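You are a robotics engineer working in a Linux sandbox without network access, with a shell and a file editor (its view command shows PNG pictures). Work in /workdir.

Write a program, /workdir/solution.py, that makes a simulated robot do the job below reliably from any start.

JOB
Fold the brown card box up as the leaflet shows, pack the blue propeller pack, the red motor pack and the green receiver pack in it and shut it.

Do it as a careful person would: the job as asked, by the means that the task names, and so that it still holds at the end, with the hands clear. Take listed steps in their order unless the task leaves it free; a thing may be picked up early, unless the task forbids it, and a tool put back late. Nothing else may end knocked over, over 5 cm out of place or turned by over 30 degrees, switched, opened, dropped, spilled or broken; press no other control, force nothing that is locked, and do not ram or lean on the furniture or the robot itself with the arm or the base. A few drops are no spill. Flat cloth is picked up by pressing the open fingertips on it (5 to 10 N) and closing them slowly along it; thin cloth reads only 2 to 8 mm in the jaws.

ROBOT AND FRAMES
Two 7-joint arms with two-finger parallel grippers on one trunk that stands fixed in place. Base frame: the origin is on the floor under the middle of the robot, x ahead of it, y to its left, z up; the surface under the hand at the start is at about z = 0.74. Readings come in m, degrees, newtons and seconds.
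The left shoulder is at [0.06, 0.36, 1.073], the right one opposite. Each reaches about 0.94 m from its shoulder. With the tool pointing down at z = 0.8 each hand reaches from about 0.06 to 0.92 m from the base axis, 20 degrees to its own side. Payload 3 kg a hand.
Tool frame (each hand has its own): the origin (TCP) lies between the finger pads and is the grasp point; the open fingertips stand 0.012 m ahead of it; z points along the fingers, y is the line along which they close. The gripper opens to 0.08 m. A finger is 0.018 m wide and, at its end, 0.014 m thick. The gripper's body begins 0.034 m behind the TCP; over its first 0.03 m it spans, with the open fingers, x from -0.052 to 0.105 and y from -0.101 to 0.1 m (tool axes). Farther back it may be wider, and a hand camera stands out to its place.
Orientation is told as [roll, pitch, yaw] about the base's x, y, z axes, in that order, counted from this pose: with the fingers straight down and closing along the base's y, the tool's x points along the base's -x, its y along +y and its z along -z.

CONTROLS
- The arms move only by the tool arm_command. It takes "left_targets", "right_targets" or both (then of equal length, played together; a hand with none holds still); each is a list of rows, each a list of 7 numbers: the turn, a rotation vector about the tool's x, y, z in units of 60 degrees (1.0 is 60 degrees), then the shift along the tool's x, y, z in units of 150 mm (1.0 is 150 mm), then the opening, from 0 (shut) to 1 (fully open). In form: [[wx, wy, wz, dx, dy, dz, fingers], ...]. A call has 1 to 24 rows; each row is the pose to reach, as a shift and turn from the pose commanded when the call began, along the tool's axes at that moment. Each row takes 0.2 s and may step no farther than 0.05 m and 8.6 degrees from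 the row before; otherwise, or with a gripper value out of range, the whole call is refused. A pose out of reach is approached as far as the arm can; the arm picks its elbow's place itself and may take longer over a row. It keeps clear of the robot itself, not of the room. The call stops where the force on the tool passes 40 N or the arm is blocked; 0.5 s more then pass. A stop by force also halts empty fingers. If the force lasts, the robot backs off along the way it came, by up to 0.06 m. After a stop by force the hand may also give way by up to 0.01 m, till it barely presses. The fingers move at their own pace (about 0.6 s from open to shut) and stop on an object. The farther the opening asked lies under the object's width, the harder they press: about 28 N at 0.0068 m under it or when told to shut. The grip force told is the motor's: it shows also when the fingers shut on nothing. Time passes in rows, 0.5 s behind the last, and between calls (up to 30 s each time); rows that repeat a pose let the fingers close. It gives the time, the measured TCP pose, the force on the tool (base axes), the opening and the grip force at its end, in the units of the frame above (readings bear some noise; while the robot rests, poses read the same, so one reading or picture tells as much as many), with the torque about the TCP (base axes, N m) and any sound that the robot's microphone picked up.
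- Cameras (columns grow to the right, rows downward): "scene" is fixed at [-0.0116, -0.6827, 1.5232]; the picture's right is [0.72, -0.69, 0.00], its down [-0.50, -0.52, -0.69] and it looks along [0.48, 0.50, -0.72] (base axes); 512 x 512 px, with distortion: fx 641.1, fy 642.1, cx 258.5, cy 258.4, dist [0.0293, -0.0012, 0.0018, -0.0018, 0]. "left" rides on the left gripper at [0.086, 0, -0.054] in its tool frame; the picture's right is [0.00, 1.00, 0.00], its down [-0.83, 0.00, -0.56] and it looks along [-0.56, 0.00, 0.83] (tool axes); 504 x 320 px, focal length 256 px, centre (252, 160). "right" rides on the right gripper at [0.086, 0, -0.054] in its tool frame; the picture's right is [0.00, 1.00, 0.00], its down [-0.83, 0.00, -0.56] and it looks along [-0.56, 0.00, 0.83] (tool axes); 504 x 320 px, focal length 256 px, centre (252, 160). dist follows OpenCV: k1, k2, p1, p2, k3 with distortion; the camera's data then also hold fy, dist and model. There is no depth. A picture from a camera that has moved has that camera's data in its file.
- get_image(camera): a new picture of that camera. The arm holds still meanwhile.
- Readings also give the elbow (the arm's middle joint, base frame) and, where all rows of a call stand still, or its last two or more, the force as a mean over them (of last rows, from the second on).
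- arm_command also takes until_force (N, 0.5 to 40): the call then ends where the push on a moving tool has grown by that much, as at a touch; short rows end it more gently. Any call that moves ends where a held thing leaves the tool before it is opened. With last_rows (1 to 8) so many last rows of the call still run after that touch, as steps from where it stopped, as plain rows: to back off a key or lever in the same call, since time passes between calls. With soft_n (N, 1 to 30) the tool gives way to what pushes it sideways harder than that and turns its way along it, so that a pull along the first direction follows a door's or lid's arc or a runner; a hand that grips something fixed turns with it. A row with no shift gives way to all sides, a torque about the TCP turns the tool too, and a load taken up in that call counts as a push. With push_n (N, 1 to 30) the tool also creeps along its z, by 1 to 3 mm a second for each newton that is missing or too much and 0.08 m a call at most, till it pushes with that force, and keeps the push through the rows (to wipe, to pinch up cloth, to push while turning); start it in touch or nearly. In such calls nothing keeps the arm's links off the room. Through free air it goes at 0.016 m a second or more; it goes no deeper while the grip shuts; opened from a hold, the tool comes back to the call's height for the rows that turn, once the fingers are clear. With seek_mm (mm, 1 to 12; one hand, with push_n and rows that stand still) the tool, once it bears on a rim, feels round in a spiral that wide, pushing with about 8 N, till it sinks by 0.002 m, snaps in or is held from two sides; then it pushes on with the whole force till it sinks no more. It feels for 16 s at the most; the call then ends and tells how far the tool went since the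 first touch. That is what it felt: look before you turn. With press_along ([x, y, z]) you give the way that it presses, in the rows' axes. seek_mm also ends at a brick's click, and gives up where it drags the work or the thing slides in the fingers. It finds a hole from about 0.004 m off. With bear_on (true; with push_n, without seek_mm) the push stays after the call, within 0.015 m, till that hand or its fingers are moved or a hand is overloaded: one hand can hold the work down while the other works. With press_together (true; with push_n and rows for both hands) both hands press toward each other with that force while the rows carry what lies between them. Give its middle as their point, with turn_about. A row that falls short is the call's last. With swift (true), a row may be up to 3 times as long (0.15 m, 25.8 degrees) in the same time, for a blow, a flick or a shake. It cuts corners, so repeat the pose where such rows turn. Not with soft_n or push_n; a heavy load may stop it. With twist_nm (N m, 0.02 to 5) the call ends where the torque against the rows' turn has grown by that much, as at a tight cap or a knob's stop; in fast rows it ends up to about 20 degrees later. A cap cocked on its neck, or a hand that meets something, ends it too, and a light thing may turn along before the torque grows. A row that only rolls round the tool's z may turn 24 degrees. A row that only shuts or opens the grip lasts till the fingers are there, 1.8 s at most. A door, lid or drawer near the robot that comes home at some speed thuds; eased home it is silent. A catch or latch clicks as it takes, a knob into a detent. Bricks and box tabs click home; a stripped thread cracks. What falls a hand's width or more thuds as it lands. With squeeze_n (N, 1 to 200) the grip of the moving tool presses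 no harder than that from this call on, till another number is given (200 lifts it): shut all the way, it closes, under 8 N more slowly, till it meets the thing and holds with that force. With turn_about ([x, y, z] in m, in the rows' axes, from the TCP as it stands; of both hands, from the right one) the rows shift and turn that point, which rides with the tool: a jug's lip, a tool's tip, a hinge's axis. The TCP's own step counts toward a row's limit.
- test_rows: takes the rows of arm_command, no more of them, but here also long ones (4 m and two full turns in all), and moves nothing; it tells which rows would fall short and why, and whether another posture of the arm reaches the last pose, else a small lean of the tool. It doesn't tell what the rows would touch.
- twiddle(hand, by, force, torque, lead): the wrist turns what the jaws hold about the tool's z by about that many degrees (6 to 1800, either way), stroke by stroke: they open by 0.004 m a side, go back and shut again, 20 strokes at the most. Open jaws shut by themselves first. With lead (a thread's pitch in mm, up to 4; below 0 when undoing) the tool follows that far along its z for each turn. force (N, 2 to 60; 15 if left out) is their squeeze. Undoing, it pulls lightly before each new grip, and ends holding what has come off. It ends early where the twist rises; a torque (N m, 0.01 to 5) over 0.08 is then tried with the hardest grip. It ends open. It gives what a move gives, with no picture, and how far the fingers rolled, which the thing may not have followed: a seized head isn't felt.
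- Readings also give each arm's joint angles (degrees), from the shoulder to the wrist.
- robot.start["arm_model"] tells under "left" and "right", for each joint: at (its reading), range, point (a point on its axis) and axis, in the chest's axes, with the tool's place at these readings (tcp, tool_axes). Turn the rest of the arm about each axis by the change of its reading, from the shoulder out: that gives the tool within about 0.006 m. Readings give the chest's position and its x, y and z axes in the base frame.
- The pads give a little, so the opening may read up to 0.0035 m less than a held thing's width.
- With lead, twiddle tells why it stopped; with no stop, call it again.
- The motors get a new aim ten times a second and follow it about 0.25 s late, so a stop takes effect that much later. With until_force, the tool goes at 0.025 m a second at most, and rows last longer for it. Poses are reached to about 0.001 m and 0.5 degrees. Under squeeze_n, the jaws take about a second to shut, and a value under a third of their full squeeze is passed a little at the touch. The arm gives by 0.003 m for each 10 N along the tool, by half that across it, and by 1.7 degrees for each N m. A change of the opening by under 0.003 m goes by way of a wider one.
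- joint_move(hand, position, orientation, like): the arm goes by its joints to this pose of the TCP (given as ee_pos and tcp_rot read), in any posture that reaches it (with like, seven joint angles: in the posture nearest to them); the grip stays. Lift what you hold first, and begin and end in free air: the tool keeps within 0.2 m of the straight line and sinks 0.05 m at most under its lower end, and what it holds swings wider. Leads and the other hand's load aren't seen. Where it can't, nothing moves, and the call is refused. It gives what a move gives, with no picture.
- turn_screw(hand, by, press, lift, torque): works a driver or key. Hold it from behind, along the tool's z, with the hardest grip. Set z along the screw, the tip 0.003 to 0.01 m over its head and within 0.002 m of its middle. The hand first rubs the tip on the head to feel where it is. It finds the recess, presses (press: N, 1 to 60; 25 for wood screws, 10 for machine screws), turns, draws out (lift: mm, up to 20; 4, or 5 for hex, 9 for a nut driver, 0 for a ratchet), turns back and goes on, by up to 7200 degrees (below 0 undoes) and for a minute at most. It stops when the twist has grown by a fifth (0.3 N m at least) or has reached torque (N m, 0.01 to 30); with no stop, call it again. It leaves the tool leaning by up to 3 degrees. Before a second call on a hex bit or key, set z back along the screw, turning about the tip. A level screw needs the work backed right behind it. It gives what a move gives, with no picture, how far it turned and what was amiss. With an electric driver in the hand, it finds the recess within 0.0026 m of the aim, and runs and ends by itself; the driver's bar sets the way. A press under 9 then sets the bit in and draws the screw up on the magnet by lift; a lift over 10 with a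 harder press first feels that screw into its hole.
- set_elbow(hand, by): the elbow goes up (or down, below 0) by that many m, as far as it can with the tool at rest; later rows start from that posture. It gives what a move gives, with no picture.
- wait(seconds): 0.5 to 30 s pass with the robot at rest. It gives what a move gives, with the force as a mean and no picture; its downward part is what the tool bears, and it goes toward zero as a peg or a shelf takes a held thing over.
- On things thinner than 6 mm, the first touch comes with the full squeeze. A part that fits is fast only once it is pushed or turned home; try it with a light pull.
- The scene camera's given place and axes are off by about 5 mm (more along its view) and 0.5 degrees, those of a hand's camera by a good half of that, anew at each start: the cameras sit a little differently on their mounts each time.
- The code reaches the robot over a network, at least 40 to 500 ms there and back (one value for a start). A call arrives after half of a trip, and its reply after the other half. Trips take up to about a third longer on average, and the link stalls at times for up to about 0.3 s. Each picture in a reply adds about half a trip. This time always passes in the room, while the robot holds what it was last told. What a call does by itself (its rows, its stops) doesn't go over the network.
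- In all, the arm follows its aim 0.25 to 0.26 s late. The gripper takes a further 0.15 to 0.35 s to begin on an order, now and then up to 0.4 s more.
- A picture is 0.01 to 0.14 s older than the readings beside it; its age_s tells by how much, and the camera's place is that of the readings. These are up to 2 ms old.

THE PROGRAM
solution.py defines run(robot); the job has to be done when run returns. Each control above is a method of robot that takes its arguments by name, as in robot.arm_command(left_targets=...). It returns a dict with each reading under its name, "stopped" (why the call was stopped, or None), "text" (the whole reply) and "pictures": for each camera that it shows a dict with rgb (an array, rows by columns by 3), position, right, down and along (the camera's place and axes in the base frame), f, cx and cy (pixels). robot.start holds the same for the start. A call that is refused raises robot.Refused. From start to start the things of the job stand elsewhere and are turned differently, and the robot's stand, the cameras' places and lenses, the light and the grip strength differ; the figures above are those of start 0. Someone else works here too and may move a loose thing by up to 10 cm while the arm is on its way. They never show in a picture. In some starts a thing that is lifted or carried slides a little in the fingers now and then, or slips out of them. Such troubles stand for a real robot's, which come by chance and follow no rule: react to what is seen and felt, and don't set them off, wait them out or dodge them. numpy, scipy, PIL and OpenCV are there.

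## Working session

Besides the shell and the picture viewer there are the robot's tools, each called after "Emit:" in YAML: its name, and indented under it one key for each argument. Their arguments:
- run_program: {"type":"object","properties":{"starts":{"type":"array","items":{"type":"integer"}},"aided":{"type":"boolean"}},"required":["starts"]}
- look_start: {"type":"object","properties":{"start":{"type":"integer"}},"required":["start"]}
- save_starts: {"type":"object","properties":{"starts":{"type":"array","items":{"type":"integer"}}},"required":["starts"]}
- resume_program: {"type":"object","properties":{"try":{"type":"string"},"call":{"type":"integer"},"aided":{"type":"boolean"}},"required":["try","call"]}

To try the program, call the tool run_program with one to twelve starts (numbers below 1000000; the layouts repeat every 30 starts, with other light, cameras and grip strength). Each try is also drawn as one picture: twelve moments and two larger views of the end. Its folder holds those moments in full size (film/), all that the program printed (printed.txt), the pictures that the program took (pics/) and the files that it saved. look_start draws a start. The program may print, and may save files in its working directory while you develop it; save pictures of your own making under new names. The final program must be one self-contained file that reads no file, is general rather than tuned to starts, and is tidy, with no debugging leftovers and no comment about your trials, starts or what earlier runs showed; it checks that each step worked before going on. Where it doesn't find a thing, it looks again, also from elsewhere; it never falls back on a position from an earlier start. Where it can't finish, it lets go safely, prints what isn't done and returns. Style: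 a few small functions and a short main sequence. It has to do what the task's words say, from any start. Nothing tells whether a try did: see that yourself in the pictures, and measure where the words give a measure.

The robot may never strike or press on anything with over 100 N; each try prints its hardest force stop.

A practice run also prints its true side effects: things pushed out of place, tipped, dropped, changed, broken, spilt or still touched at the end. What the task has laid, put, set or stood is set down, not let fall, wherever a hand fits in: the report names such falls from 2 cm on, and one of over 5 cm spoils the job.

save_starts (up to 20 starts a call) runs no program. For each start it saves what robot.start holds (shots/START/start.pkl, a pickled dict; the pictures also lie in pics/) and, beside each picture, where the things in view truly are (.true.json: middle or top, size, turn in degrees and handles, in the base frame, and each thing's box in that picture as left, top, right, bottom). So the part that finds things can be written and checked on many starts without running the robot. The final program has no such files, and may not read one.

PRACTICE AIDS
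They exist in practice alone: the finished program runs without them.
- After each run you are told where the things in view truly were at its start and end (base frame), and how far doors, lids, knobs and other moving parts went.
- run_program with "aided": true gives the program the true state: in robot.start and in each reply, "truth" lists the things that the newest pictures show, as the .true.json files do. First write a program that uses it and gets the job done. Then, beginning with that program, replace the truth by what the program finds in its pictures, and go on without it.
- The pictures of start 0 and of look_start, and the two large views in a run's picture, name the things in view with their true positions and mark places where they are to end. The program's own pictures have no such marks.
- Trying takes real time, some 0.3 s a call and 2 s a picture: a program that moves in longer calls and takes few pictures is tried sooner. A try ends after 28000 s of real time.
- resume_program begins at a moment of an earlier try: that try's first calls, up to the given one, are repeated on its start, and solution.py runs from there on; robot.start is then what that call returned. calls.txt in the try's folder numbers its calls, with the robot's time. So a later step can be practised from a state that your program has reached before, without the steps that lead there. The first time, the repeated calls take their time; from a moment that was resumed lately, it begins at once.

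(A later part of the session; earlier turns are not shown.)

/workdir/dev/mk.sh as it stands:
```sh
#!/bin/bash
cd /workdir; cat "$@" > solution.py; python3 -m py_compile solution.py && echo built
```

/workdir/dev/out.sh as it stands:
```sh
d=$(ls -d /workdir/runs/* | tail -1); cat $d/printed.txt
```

Emit:
resume_program:
  try: "050_start5"
  call: 11
  aided: true

```text
start 5: the program crashed; ended at 68 s after 18 calls; force stops 1, the hardest at 54 N; side effects: spares box back is still touched; spares box is still touched; picture: runs/053_start5/film.png
truly, at the start (base frame, m): brown card box middle [0.473, -0.14, 0.741], turned 179.0 degrees; blue propeller pack middle [0.391, 0.129, 0.749], turned -26.0 degrees; brown card box inside top [0.473, -0.141, 0.743], turned 179.0 degrees; red motor pack middle [0.551, 0.09, 0.75], turned -56.0 degrees; green receiver pack middle [0.579, 0.172, 0.748], turned -29.0 degrees; box leaflet middle [0.699, -0.17, 0.873], turned -90.0 degrees; brown card box left side middle [0.57, -0.14, 0.741], turned to -0.0 degrees (shut 90.0, open 0.0); brown card box left back ear middle [0.569, -0.252, 0.741], turned to 0.0 degrees (shut 90.0, open 0.0); brown card box back wall middle [0.472, -0.252, 0.741], turned to -0.0 degrees (shut 90.0, open 0.0); brown card box left front ear middle [0.571, -0.028, 0.741], turned to -0.0 degrees (shut 90.0, open 0.0); brown card box left lid wing middle [0.558, -0.363, 0.741], turned to 0.0 degrees (shut 90.0, open 0.0); brown card box front wall middle [0.474, -0.027, 0.741], turned to -0.0 degrees (shut 90.0, open 0.0); brown card box lid middle [0.471, -0.359, 0.741], turned to 0.0 degrees (shut 90.0, open 0.0); brown card box right side middle [0.376, -0.139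, 0.741], turned to -0.0 degrees (shut 90.0, open 0.0); brown card box right back ear middle [0.375, -0.25, 0.741], turned to 0.0 degrees (shut 90.0, open 0.0); brown card box wall top middle [0.474, 0.002, 0.741], turned to -0.0 degrees (shut 90.0, open 0.0)
truly, at the end (base frame, m): brown card box middle [0.408, -0.139, 0.741], turned -177.0 degrees; blue propeller pack middle [0.391, 0.129, 0.749], turned -26.0 degrees; brown card box inside top [0.408, -0.141, 0.743], turned -177.0 degrees; red motor pack middle [0.551, 0.09, 0.75], turned -56.0 degrees; green receiver pack middle [0.579, 0.172, 0.748], turned -29.0 degrees; brown card box back wall middle [0.414, -0.251, 0.741], turned to -0.0 degrees (shut 90.0, open 0.0); brown card box left side middle [0.505, -0.134, 0.742], turned to 0.0 degrees (shut 90.0, open 0.0); brown card box lid middle [0.42, -0.358, 0.741], turned to 0.0 degrees (shut 90.0, open 0.0); brown card box left back ear middle [0.511, -0.245, 0.742], turned to 0.1 degrees (shut 90.0, open 0.0); brown card box right back ear middle [0.317, -0.255, 0.742], turned to 0.1 degrees (shut 90.0, open 0.0); brown card box left front ear middle [0.499, -0.022, 0.742], turned to 0.2 degrees (shut 90.0, open 0.0); brown card box left lid wing middle [0.506, -0.357, 0.742], turned to 0.1 degrees (shut 90.0, open 0.0); brown card box front wall middle [0.402, -0.027, 0.742], turned to 0.2 degrees (shut 90.0, open 0.0); brown card box right lid wing middle [0.333, -0.366, 0.742], turned to 0.0 degrees (shut 90.0, open 0.0); brown card box wall top middle [0.401, 0.002, 0.742], turned to -0.0 degrees (shut 90.0, open 0.0); brown card box right side middle [0.311, -0.144, 0.742], turned to 0.1 degrees (shut 90.0, open 0.0)
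truly, parts that move: brown card box left side turns from 90 (shut) to 0 (open) degrees: -0 at the start, -0.1 to 1 on the way, 0 at the end; brown card box left back ear turns from 90 (shut) to 0 (open) degrees: 0 at the start, 0 to 0.1 on the way, 0.1 at the end; brown card box back wall turns from 90 (shut) to 0 (open) degrees: -0 at the start, -0.1 to -0 on the way, -0 at the end; brown card box left front ear turns from 90 (shut) to 0 (open) degrees: -0 at the start, -0 to 0.2 on the way, 0.2 at the end; brown card box left lid wing turns from 90 (shut) to 0 (open) degrees: 0 at the start, 0 to 0.1 on the way, 0.1 at the end; brown card box front wall turns from 90 (shut) to 0 (open) degrees: -0 at the start, -0 to 0.3 on the way, 0.2 at the end; brown card box lid turns from 90 (shut) to 0 (open) degrees: 0 at the start, 0 to 1.1 on the way, 0 at the end; brown card box right side turns from 90 (shut) to 0 (open) degrees: -0 at the start, -0 to 0.1 on the way, 0.1 at the end
[1] true_box:326 look scene 
[2] true_box:326 look left 
frame [ 415.6 -136.6  740. ] -0.2
probe left side 24 3 0 0
  in: pad [50.9  0.2  1.1] gap 72.4/2 F[5.2 1.5 4.1] a=0.0 over=1.9 
  pin: pad [51.   0.1  0.7] gap 71.7/0 F[ 0.8  4.5 17.7] a=0.0 over=2.3 
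  squeeze: pad [46.1  2.2  1.5] gap 46.9/18 F[14.   3.4 15.3] a=1.0 over=2.4 l=1 ls=1
  3: pad [40.9 -0.7  3.3] gap 29.8/0 F[-1.1  6.1 17.4] a=0.0 over=-0.3 l=1
  off: pad [49.2 -2.5 57.6] gap 49.9/0 F[-0.6  1.  -0.9] a=0.0 over=-54.6 
[9] true_box:326 look left 
frame [ 412.9 -137.7  740. ] 0.8
probe left side 8 2 0 0
  in: pad [48.6 -1.1  8. ] gap 72.3/0 F[ 0.3 -0.1 -0.1] a=0.0 over=-5.0 
  pin: pad [49.  -1.6  3.1] gap 72.0/0 F[-1.2  3.6  7.7] a=-0.1 over=-0.2 
  squeeze: pad [14.  -1.1  3.3] gap 0.1/1 F[3.4 1.  5. ] a=-0.0 over=-0.3 
  3: pad [48.6 -1.9  3.4] gap 0.1/0 F[-0.1  0.5  0.2] a=-0.0 over=-0.4 
  6: pad [49.1 -1.9  6. ] gap 0.1/0 F[-0.6  0.2  0.3] a=0.0 over=-3.0 
  9: pad [48.5 -2.1  8.7] gap 0.1/0 F[-0.5  0.3  0.1] a=0.0 over=-5.7 
  12: pad [46.9 -1.9 11.6] gap 0.1/1 F[-0.4 -0.6  4.2] a=0.0 over=-8.6 
  15: pad [45.4 -2.7 22. ] gap 0.1/0 F[ 0.9  2.8 22.5] a=0.0 over=-19.0 
Traceback (most recent call last):
  File "solution.py", line 374, in run
    if probe(arms,'left',box.sub(SIDE_X,y),-90,WALL-1.5*(y>90),'left side',angles=A,**kw): break
       ~~~~~^^^^^^^^^^^^^^^^^^^^^^^^^^^^^^^^^^^^^^^^^^^^^^^^^^^^^^^^^^^^^^^^^^^^^^^^^^^^^
  File "solution.py", line 364, in probe
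    arms.go(hand,p._replace(gap=0),rest=1); a=say(angle)
    ~~~~~~~^^^^^^^^^^^^^^^^^^^^^^^^^^^^^^^
  File "solution.py", line 92, in go
    self.both(**{hand: poses}, **options)
    ~~~~~~~~~^^^^^^^^^^^^^^^^^^^^^^^^^^^^
  File "solution.py", line 89, in both
    raise Trouble(f"a move was stopped: {why}")
<run_path>.Trouble: a move was stopped: stopped in row 2 (left hand): the force on the tool passed its limit at 54 N (the readings are from after the stop); the commanded pose is now the measured one
```

```bash
cd /workdir; bash dev/out.sh | cut -c1-170
```

```text
[1] true_box:326 look scene 
[2] true_box:326 look left 
frame [ 415.6 -136.6  740. ] -0.2
probe left side 24 3 0 0
  in: pad [50.9  0.2  1.1] gap 72.4/2 F[5.2 1.5 4.1] a=0.0 over=1.9 
  pin: pad [51.   0.1  0.7] gap 71.7/0 F[ 0.8  4.5 17.7] a=0.0 over=2.3 
  squeeze: pad [46.1  2.2  1.5] gap 46.9/18 F[14.   3.4 15.3] a=1.0 over=2.4 l=1 ls=1
  3: pad [40.9 -0.7  3.3] gap 29.8/0 F[-1.1  6.1 17.4] a=0.0 over=-0.3 l=1
  off: pad [49.2 -2.5 57.6] gap 49.9/0 F[-0.6  1.  -0.9] a=0.0 over=-54.6 
[9] true_box:326 look left 
frame [ 412.9 -137.7  740. ] 0.8
probe left side 8 2 0 0
  in: pad [48.6 -1.1  8. ] gap 72.3/0 F[ 0.3 -0.1 -0.1] a=0.0 over=-5.0 
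  pin: pad [49.  -1.6  3.1] gap 72.0/0 F[-1.2  3.6  7.7] a=-0.1 over=-0.2 
  squeeze: pad [14.  -1.1  3.3] gap 0.1/1 F[3.4 1.  5. ] a=-0.0 over=-0.3 
  3: pad [48.6 -1.9  3.4] gap 0.1/0 F[-0.1  0.5  0.2] a=-0.0 over=-0.4 
  6: pad [49.1 -1.9  6. ] gap 0.1/0 F[-0.6  0.2  0.3] a=0.0 over=-3.0 
  9: pad [48.5 -2.1  8.7] gap 0.1/0 F[-0.5  0.3  0.1] a=0.0 over=-5.7 
  12: pad [46.9 -1.9 11.6] gap 0.1/1 F[-0.4 -0.6  4.2] a=0.0 over=-8.6 
  15: pad [45.4 -2.7 22. ] gap 0.1/0 F[ 0.9  2.8 22.5] a=0.0 over=-19.0 
Traceback (most recent call last):
  File "solution.py", line 374, in run
    if probe(arms,'left',box.sub(SIDE_X,y),-90,WALL-1.5*(y>90),'left side',angles=A,**kw): break
       ~~~~~^^^^^^^^^^^^^^^^^^^^^^^^^^^^^^^^^^^^^^^^^^^^^^^^^^^^^^^^^^^^^^^^^^^^^^^^^^^^^
  File "solution.py", line 364, in probe
    arms.go(hand,p._replace(gap=0),rest=1); a=say(angle)
    ~~~~~~~^^^^^^^^^^^^^^^^^^^^^^^^^^^^^^^
  File "solution.py", line 92, in go
    self.both(**{hand: poses}, **options)
    ~~~~~~~~~^^^^^^^^^^^^^^^^^^^^^^^^^^^^
  File "solution.py", line 89, in both
    raise Trouble(f"a move was stopped: {why}")
<run_path>.Trouble: a move was stopped: stopped in row 2 (left hand): the force on the tool passed its limit at 54 N (the readings are from after the stop); the commanded
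```

```bash
cd /workdir; ls; ls src dev; cat mk.sh; cat src/motion.py
```

```text
__pycache__
dev
mk.sh
parts.py
pics
runs
shots
solution.py
src
start0
dev:
e1.py
e10.py
e11.py
e12.py
e13.py
e14.py
e15.py
e16.py
e17.py
e18.py
e19.py
e2.py
e20.py
e21.py
e22.py
e23.py
e24.py
e3.py
e4.py
e5.py
e6.py
e7.py
e8.py
e9.py
kin.py
lib.py
lib2.py
lib3.py
mk.sh
mock.py
mont.py
out.sh
short.py
vis.py

src:
debug.py
fold.py
motion.py
t1.py
t2.py
t3.py
#!/bin/bash
cd /workdir/src; cat motion.py fold.py debug.py "$@" > ../solution.py; python3 -m py_compile ../solution.py && echo built
"""Fold a card mailer box, pack three packs in it and shut it.

Lengths are in mm and angles in degrees.  The box's own frame has its origin on the table under the
middle of the base, x across the box (away from the robot), y toward the front wall and z up.
"""
from collections import namedtuple

import cv2
import numpy as np
from scipy.spatial.transform import Rotation

HANDS = ("left", "right")
DOWN = np.diag([-1.0, 1.0, -1.0])
TABLE, CLEAR = 740.0, 90.0
Pose = namedtuple("Pose", "place axes gap pace", defaults=[40.0])


class Trouble(Exception):
    """A step did not come out as it should."""


def vec(*values):
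    return np.array(values, float)


def turn(axis, angle):
    return Rotation.from_euler(axis, angle, degrees=True).as_matrix()


def polar(radius, angle):
    return radius * vec(np.cos(np.radians(angle)), np.sin(np.radians(angle)))


# ---------------------------------------------------------------- arms

class Arms:
    """Moves the hands through poses given in the base frame."""

    def __init__(self, robot):
        self.robot, self.reading = robot, robot.start
        self.aim = {hand: self.pose(hand) for hand in HANDS}

    def pose(self, hand):
        r = self.reading
        return Pose(1000 * vec(*r[hand + "_ee_pos"]), turn("xyz", r[hand + "_tcp_rot"]) @ DOWN,
                    float(np.clip(1000 * r[hand + "_gripper_width"], 0, 80)))

    def force(self, hand):
        return vec(*self.reading.get(hand + "_mean force", self.reading[hand + "_ft_force"]))

    def look(self, camera):
        return self.robot.get_image(camera=camera)["pictures"][camera]

    def between(self, hand, poses):
        last, path = self.aim[hand], []
        for pose in poses:
            spin = Rotation.from_matrix(last.axes.T @ pose.axes).as_rotvec()
            count = max(1, np.linalg.norm(pose.place - last.place) / pose.pace, np.degrees(np.linalg.norm(spin)) / 8)
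            for part in np.linspace(0, 1, int(np.ceil(count - 1e-6)) + 1)[1:]:
                path.append(Pose(last.place + part * (pose.place - last.place),
                                 last.axes @ Rotation.from_rotvec(part * spin).as_matrix(), pose.gap))
            last = pose
        return path

    def row(self, hand, pose):
        start = self.aim[hand]
        spin = np.degrees(Rotation.from_matrix(start.axes.T @ pose.axes).as_rotvec())
        return [*(spin / 60).tolist(), *(start.axes.T @ (pose.place - start.place) / 150).tolist(), pose.gap / 80]

    def move(self, rest=0, **paths_and_limits):
        """Plays left=[poses] and right=[poses], each at its pace in mm a row, and tells why it was stopped, if it was."""
        limits = {k: v for k, v in paths_and_limits.items() if k not in HANDS}
        paths = {h: self.between(h, p) for h, p in paths_and_limits.items() if h in HANDS}
        count = max(map(len, paths.values())) + rest
        paths = {h: p + [p[-1]] * (count - len(p)) for h, p in paths.items()}
        for first in range(0, count, 24):
            rows = {h + "_targets": [self.row(h, pose) for pose in p[first:first + 24]] for h, p in paths.items()}
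            self.reading = self.robot.arm_command(**rows, **limits)
            self.aim.update({h: p[first:first + 24][-1] for h, p in paths.items()})
            why = self.reading["stopped"] or ("out of reach" if "out of reach" in self.reading["text"] else None)
            if why:
                self.aim = {h: self.pose(h)._replace(gap=self.aim[h].gap) for h in HANDS}
                return why
        return None

    def both(self, **paths_and_options):
        why = self.move(**paths_and_options)
        if why:
            raise Trouble(f"a move was stopped: {why}")

    def go(self, hand, *poses, **options):
        self.both(**{hand: poses}, **options)

    def shifted(self, hand, shift=(0, 0, 0), gap=None, pace=40):
        aim = self.aim[hand]
        return Pose(aim.place + shift, aim.axes, aim.gap if gap is None else gap, pace)

    def above(self, hand, height=CLEAR):
        """The pose straight over the present one with the fingertips at least that high."""
        return self.shifted(hand, (0, 0, max(0, TABLE + height + 12 - self.aim[hand].place[2])))


class Frame:
    """A place and a turn on the table, in which poses of the fingertips are told."""

    def __init__(self, x, y, yaw, z=TABLE):
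        self.origin, self.yaw, self.axes = vec(x, y, z), yaw, turn("z", yaw)

    def point(self, x, y, z=0.0):
        return self.origin + self.axes @ (x, y, z)

    def local(self, point):
        return self.axes.T @ (point - self.origin)

    def sub(self, x, y, yaw=0):
        return Frame(*self.point(x, y)[:2], self.yaw + yaw, self.origin[2])

    def tip(self, x, y, z, yaw=0, gap=0, lean=(0, 0), at=(0, 0), pace=40):
        """The pose that puts the point `at` of the fingertips' plane there; the wrist leans toward +x, +y."""
        axes = self.axes @ turn("y", lean[0]) @ turn("x", -lean[1]) @ turn("z", yaw) @ DOWN
        return Pose(self.point(x, y, z) - axes @ (*at, 12), axes, gap, pace)
```

```bash
cd /workdir; cat src/fold.py; cat src/debug.py; cat src/t1.py
```

```text
# ---------------------------------------------------------------- folding

CARD, WALL, SIDE_X, WALL_Y, EAR_Y = 3.0, 51.0, 71.5, 86.5, 83.3
INNER_Y, INNER, LID_Y, WING_X, WING, FLAP_Y, FLAP = 144.4, 49.6, 137.5, 67.2, 43.3, 300.4, 42.6
ACROSS = {"left": -90, "right": 90}
AWAY = {"left": 1, "right": -1}
SHOULDER = {"left": (60, 360), "right": (60, -360)}
FINGER, GIVE = 46.0, 0.3


def descent(at, z, force):
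    """Poses that come down on something at height z and press on it; `at` makes a pose of a height and a pace."""
    return [at(CLEAR, 40), at(z + 25, 40), at(z + 4, 11), at(z - 1, 1), at(z - GIVE * force, 2)]


def let_go(arms, hand):
    return [arms.shifted(hand, (0, 0, 10), pace=5), arms.above(hand)]


def hold(arms, box, hand, y, z=CARD, gap=80, force=30, lean=22):
    """Presses the box down, with the fingertips at height z and the wrist leaning away from the other hand."""
    def at(height, pace):
        return box.tip(0, y, height + 0.15 * lean, ACROSS[hand], gap, (0, lean * AWAY[hand]), pace=pace)

    arms.go(hand, *let_go(arms, hand), *descent(at, z, force), rest=2)


def hold_sides(arms, box, hand, y):
    hold(arms, box, hand, y, CARD / 2 + WALL - FINGER + 3.5, gap=60, force=20)


def push_blank(arms, box, goal):
    """Pushes the flat blank toward `goal` by its edges, with one finger at each end."""
    front, back = (np.sign(goal.local(box.point(0, y))[0]) for y in (158, -325))
    spots = [(69, -325)] if back > 0 else [(-69, -325), (-130, -105)]
    spots = {"left": (front * (SIDE_X + 9), 158),
             "right": max(spots, key=lambda spot: np.linalg.norm(box.point(*spot)[:2] - SHOULDER["right"]))}
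    down, along = {}, {}
    for hand, (x, y) in spots.items():
        lean = (25 * (hand == "right" and back < 0), 0)
        low = 1.5 + 0.155 * lean[0]
        down[hand] = [arms.above(hand)] + [box.tip(x + 9 * np.sign(x), y + 5 * AWAY[hand], low + z, lean=lean, pace=pace)
                                           for z, pace in ((50, 40), (18, 40), (4, 8), (0, 2))]
        along[hand] = [goal.tip(x, y, low, lean=lean, pace=8)]
    arms.both(**down)
    arms.both(**along)


def crack(arms, length, angle, force, **edges):
    """Starts folds: shut fingers push each free edge toward its crease and lift it by friction.

    `edges` gives for each hand the hinge, the hand's yaw to it and whether the edge overhangs the table.
    """
    def finger(hand, x, z, pace=40):
        hinge, yaw, overhang = edges[hand]
        return hinge.tip(x, 0, z - 2 * overhang, yaw, 0, (14 * overhang, 0), (9 * np.cos(np.radians(yaw)), 0), pace)

    def each(path):
        arms.both(**{hand: path(hand) for hand in edges}, rest=1)

    reach = length
    each(lambda hand: [arms.above(hand), finger(hand, length + 8, CLEAR)])
    each(lambda hand: [finger(hand, length + 8, z, pace) for z, pace in ((20, 40), (3, 9), (-0.7, 1.3))] + [finger(hand, reach, -0.7, 1.4)])
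    while True:
        felt = np.mean([arms.force(hand) @ edges[hand][0].axes[:, 0] for hand in edges])
        if felt > force:
            break
        reach -= np.clip((force + 1.5 - felt) / 4, 0.7, 2.5)
        if reach < length - 11:
            raise Trouble("the card's edge was not felt")
        each(lambda hand: [finger(hand, reach, -0.7, 1.3)])
    arc = [polar(length - 1.5, tilt) + (reach - length + 1.5, -0.7) for tilt in np.linspace(0, angle, 15)[1:]]
    each(lambda hand: [finger(hand, *point) for point in arc])
    each(lambda hand: [finger(hand, length + 8, arc[-1][1], 8), finger(hand, length + 8, CLEAR)])


def crack_pair(arms, box, x, y, length):
    """Starts two opposite folds at once, so that each hand backs the other."""
    crack(arms, length, 45, 13, right=(box.sub(x, y), 0, False), left=(box.sub(-x, y, 180), 180, True))


def crease(arms, hand, hinge, yaw, length, angle):
    """Folds a started panel over to `angle` and lets it spring back."""
    def pad(x, z, pace=40):
        return hinge.tip(x, 0, z, yaw, 50, at=(0, -np.sign(yaw) * 25), pace=pace)

    def pushing(tilt, pace=8):
        along = polar(length - 1.2, tilt) - (0, 10.8) if tilt < 90 else polar(length - 12, tilt)
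        return pad(*along + polar(CARD / 2, tilt - 90) + (0, CARD / 2), pace)

    arms.go(hand, arms.above(hand), pad(length + 5, CLEAR), pad(length + 5, 26), pad(length + 5, 7, 8))
    for part in np.array_split(np.linspace(20, angle, 20), 5):
        arms.go(hand, *[pushing(tilt) for tilt in part], rest=2)
    arms.go(hand, pad(12, length - 8, 12), pad(12, CLEAR))


def fold_sides(arms, box):
    crack_pair(arms, box, SIDE_X, 0, WALL)
    arms.both(left=[box.tip(-60, 130, CLEAR, -45, 50), box.tip(0, 110, CLEAR, ACROSS["left"], 50)],
              right=[box.tip(80, -120, CLEAR, 45, 80)])
    hold(arms, box, "right", -155)
    for side in (1, -1):
        crease(arms, "left", box.sub(side * SIDE_X, 20, 90 - 90 * side), -90 * side, WALL, 155)


def fold_ear(arms, box, hand, side, end):
    """Sweeps one ear round and then pinches it toward its side wall, so that it comes to rest square."""
    def behind(angle, outer_pad=None, z=35, pace=40):
        along, facing = polar(1, 90 + angle), polar(1, angle)
        x, y = (SIDE_X, EAR_Y) + 40 * along + (CARD / 2 + np.abs(facing) @ (7, 9)) * facing + (7, 0)
        gap = outer_pad - x if outer_pad else 0
        return box.tip(side * (x + gap / 2), end * y, z, ACROSS[hand], gap, (0, 10 * AWAY[hand]), pace=pace)

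    arms.go(hand, arms.above(hand, 80), behind(-15, z=80), behind(-15, pace=20))
    arms.go(hand, *[behind(angle) for angle in np.linspace(-5, 35, 4)], rest=1)
    arms.go(hand, *[behind(angle) for angle in np.linspace(48, 88, 4)], rest=1)
    arms.go(hand, behind(88, 86), rest=1)
    squeeze = ((100, 83), (112, 77), (125, 74), (138, 73.5), (150, 73.5), (160, 73.5), (168, 73.5))
    arms.go(hand, *[behind(*step) for step in squeeze], rest=2)
    arms.go(hand, behind(150, 78), behind(125, 80), behind(100, 84), behind(80, 88), behind(80, 88, z=80))


def fold_ears(arms, box):
    for side in (-1, 1):
        fold_ear(arms, box, "left", side, 1)
    near = box.origin[0] < 450
    if near:
        hold(arms, box, "right", -240)
        fold_ear(arms, box, "left", -1, -1)
    arms.go("left", arms.above("left"), box.tip(0, 177, CLEAR, ACROSS["left"], 80, (0, 20)))
    hold(arms, box, "left", 177)
    for side in (1, -1)[:2 - int(near)]:
        fold_ear(arms, box, "right", side, -1)


def slide(arms, box, goal):
    """Slides the box to `goal` by its near side wall."""
    def grip(frame, z, gap, pace=40):
        return frame.tip(-SIDE_X, 20, z, ACROSS["left"], gap, pace=pace)

    arms.both(left=[arms.above("left"), grip(box, CLEAR, 36)],
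              right=[arms.above("right"), box.tip(50, -200, CLEAR, ACROSS["right"])])
    arms.go("left", grip(box, 22, 36, 20), grip(box, 22, 0))
    arms.go("left", grip(goal, 22, 0, 10), rest=1)
    arms.go("left", grip(goal, 22, 36))
    arms.go("left", grip(goal, CLEAR, 36))
    return goal


def make_room(arms, box, x):
    if box.origin[0] < x - 5:
        box = slide(arms, box, Frame(x, box.origin[1], box.yaw))
        hold(arms, box, "left", 177)
    return box

# ================= practice layer
import sys
np.set_printoptions(precision=1,suppress=True,linewidth=220)
class Spy:
    def __init__(s,robot):
        s.r=robot; s.Refused=robot.Refused; s.start=robot.start; s.truth={}; s.n=0; s.box=None; s.last=robot.start; s.quiet=False; s.take(robot.start)
    def take(s,rep):
        if 'left_ee_pos' in rep: s.last=rep
        t=rep.get('truth')
        if t:
            if isinstance(t,dict): t=t.get('things',t)
            s.fresh={x['name'].replace('brown card box ','') for x in t}
            for x in t: s.truth[x['name'].replace('brown card box ','')]=x
        return rep
    def __getattr__(s,name):
        f=getattr(s.r,name)
        def call(**kw):
            rep=s.take(f(**kw)); s.n+=1
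            if not s.quiet: s.show(name,kw,rep)
            return rep
        return call
    def ang(s): return ' '.join(''.join(w[0] for w in k.split())+'=%.0f'%v['now'] for k,v in s.truth.items() if 'now' in v and abs(v['now'])>0.9 and k in s.fresh and 'switch' not in k) if s.truth else ''
    def show(s,name,kw,rep):
        fr=sys._getframe(2)
        while fr.f_code.co_name in('move','go','look','both','each'): fr=fr.f_back
        B=s.box or Frame(0,0,0); r=s.last; o=f"[{s.n}] {fr.f_code.co_name}:{fr.f_lineno}"
        open('joints.txt','a').write(repr((s.n,r['left_joint angles'],r['right_joint angles'],'meet the other' in rep['text'],'leant' in rep['text']))+'\n')
        if name=='get_image': print(o,'look',kw['camera'],s.ang()); return
        for h in HANDS:
            R=turn('xyz',r[h+'_tcp_rot'])@DOWN; p=1000*vec(*r[h+'_ee_pos'])+12*R[:,2]; f=B.axes.T@vec(*r.get(h+'_mean force',r[h+'_ft_force']))
            if h+'_targets' in kw or kw.get('hand')==h: o+=f" {h[0].upper()}{B.local(p)} g{1000*r[h+'_gripper_width']:.1f}/{r[h+'_gripper_force']:.0f} F{f} T{B.axes.T@vec(*r[h+'_wrist_torque'])}"
            elif np.linalg.norm(f)>2.5: o+=f" {h[0]}F{np.round(f)}"
        if 'brown card box' in s.truth:
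            t=s.truth['brown card box']; o+=f" box{np.round(B.local(1000*vec(*t['centre'])))} {(t['yaw']-B.yaw)%360-180:.0f} t{t['tilt']}"
        extra=[l for l in rep['text'].split('\n') if not l.startswith(('left_','right_','chest','clock','left joints','right joints'))]
        print(o,s.ang(),[e[:400] for e in extra if e] or '')
    def frame(s):
        t=s.truth['brown card box']; a=t['yaw']+180
        M={'brown card box':(0,0),'left side':(71.5,0),'right side':(-71.5,0),'front wall':(0,86.6),'back wall':(0,-86.6)}
        if abs(s.truth.get('back wall',{'now':9})['now'])<3: M['lid']=(0,-137.5)
        if abs(s.truth.get('front wall',{'now':9})['now'])<3: M['wall top']=(0,137.5)
        k=[n for n in M if n in s.fresh]
        A=np.array([complex(*M[n]) for n in k]); B=1000*np.array([complex(*s.truth[n].get('pivot',s.truth[n]['centre'])[:2]) for n in k])
        if len(k)>=4: a=np.degrees(np.angle(np.sum((B-B.mean())*np.conj(A-A.mean()))))
        c=B.mean()-A.mean()*np.exp(1j*np.radians(a))
        s.box=Frame(c.real,c.imag,(a+180)%360-180); print('frame',s.box.origin,round(s.box.yaw,1)); return s.box
def true_box(arms,*cams):
    for c in cams: arms.look(c)
    return arms.robot.frame()
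def true_packs(spy):
    out=[]
    for n,(l,w) in (('blue propeller pack',(84,34)),('red motor pack',(44,40)),('green receiver pack',(58,34))):
        if n in spy.truth:
            p=spy.truth[n]; f=Frame(*1000*vec(*p['centre'][:2]),p['yaw']); out+=[f.point(i*l/2,j*w/2) for i in(-1,0,1) for j in(-1,0,1)]
    return np.array(out)
def true_goal(spy,box,gapx=188):
    foot=1000*spy.truth['box leaflet']['centre'][0]-96.5
    C=true_packs(spy); C=C[np.abs(C[:,0]-(foot-gapx))<110]
    return Frame(foot-gapx,min(box.origin[1],C[:,1].min()-232),0)
def survey(arms,box):
    arms.both(left=[arms.above('left'),box.tip(60,130,170,0,80,(10,0))],right=[arms.above('right'),box.tip(60,-200,170,0,80,(10,0))])
def place(arms):
    spy=arms.robot; box=spy.frame(); goal=true_goal(spy,box); print('goal',goal.origin)
    for k in range(4):
        survey(arms,box); box=true_box(arms,'right','left')
        if max(abs(goal.local(box.point(0,y))[0]) for y in(158,-325))<7 and goal.local(box.origin)[1]<8: break
        push_blank(arms,box,goal); box=goal
    return box
def run(robot):
    arms=Arms(Spy(robot))
    box=place(arms)
    fold_sides(arms,box)
    arms.look('right'); arms.look('scene')
    arms.go('left',arms.above('left')); box=true_box(arms,'left')
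    fold_ears(arms,box)
    arms.look('left'); arms.look('scene')
def dry(arms):
    box=arms.box; goal=true_goal(arms,box)
    survey(arms,box); push_blank(arms,box,goal); box=goal; survey(arms,box)
    fold_sides(arms,box); fold_ears(arms,box)
```

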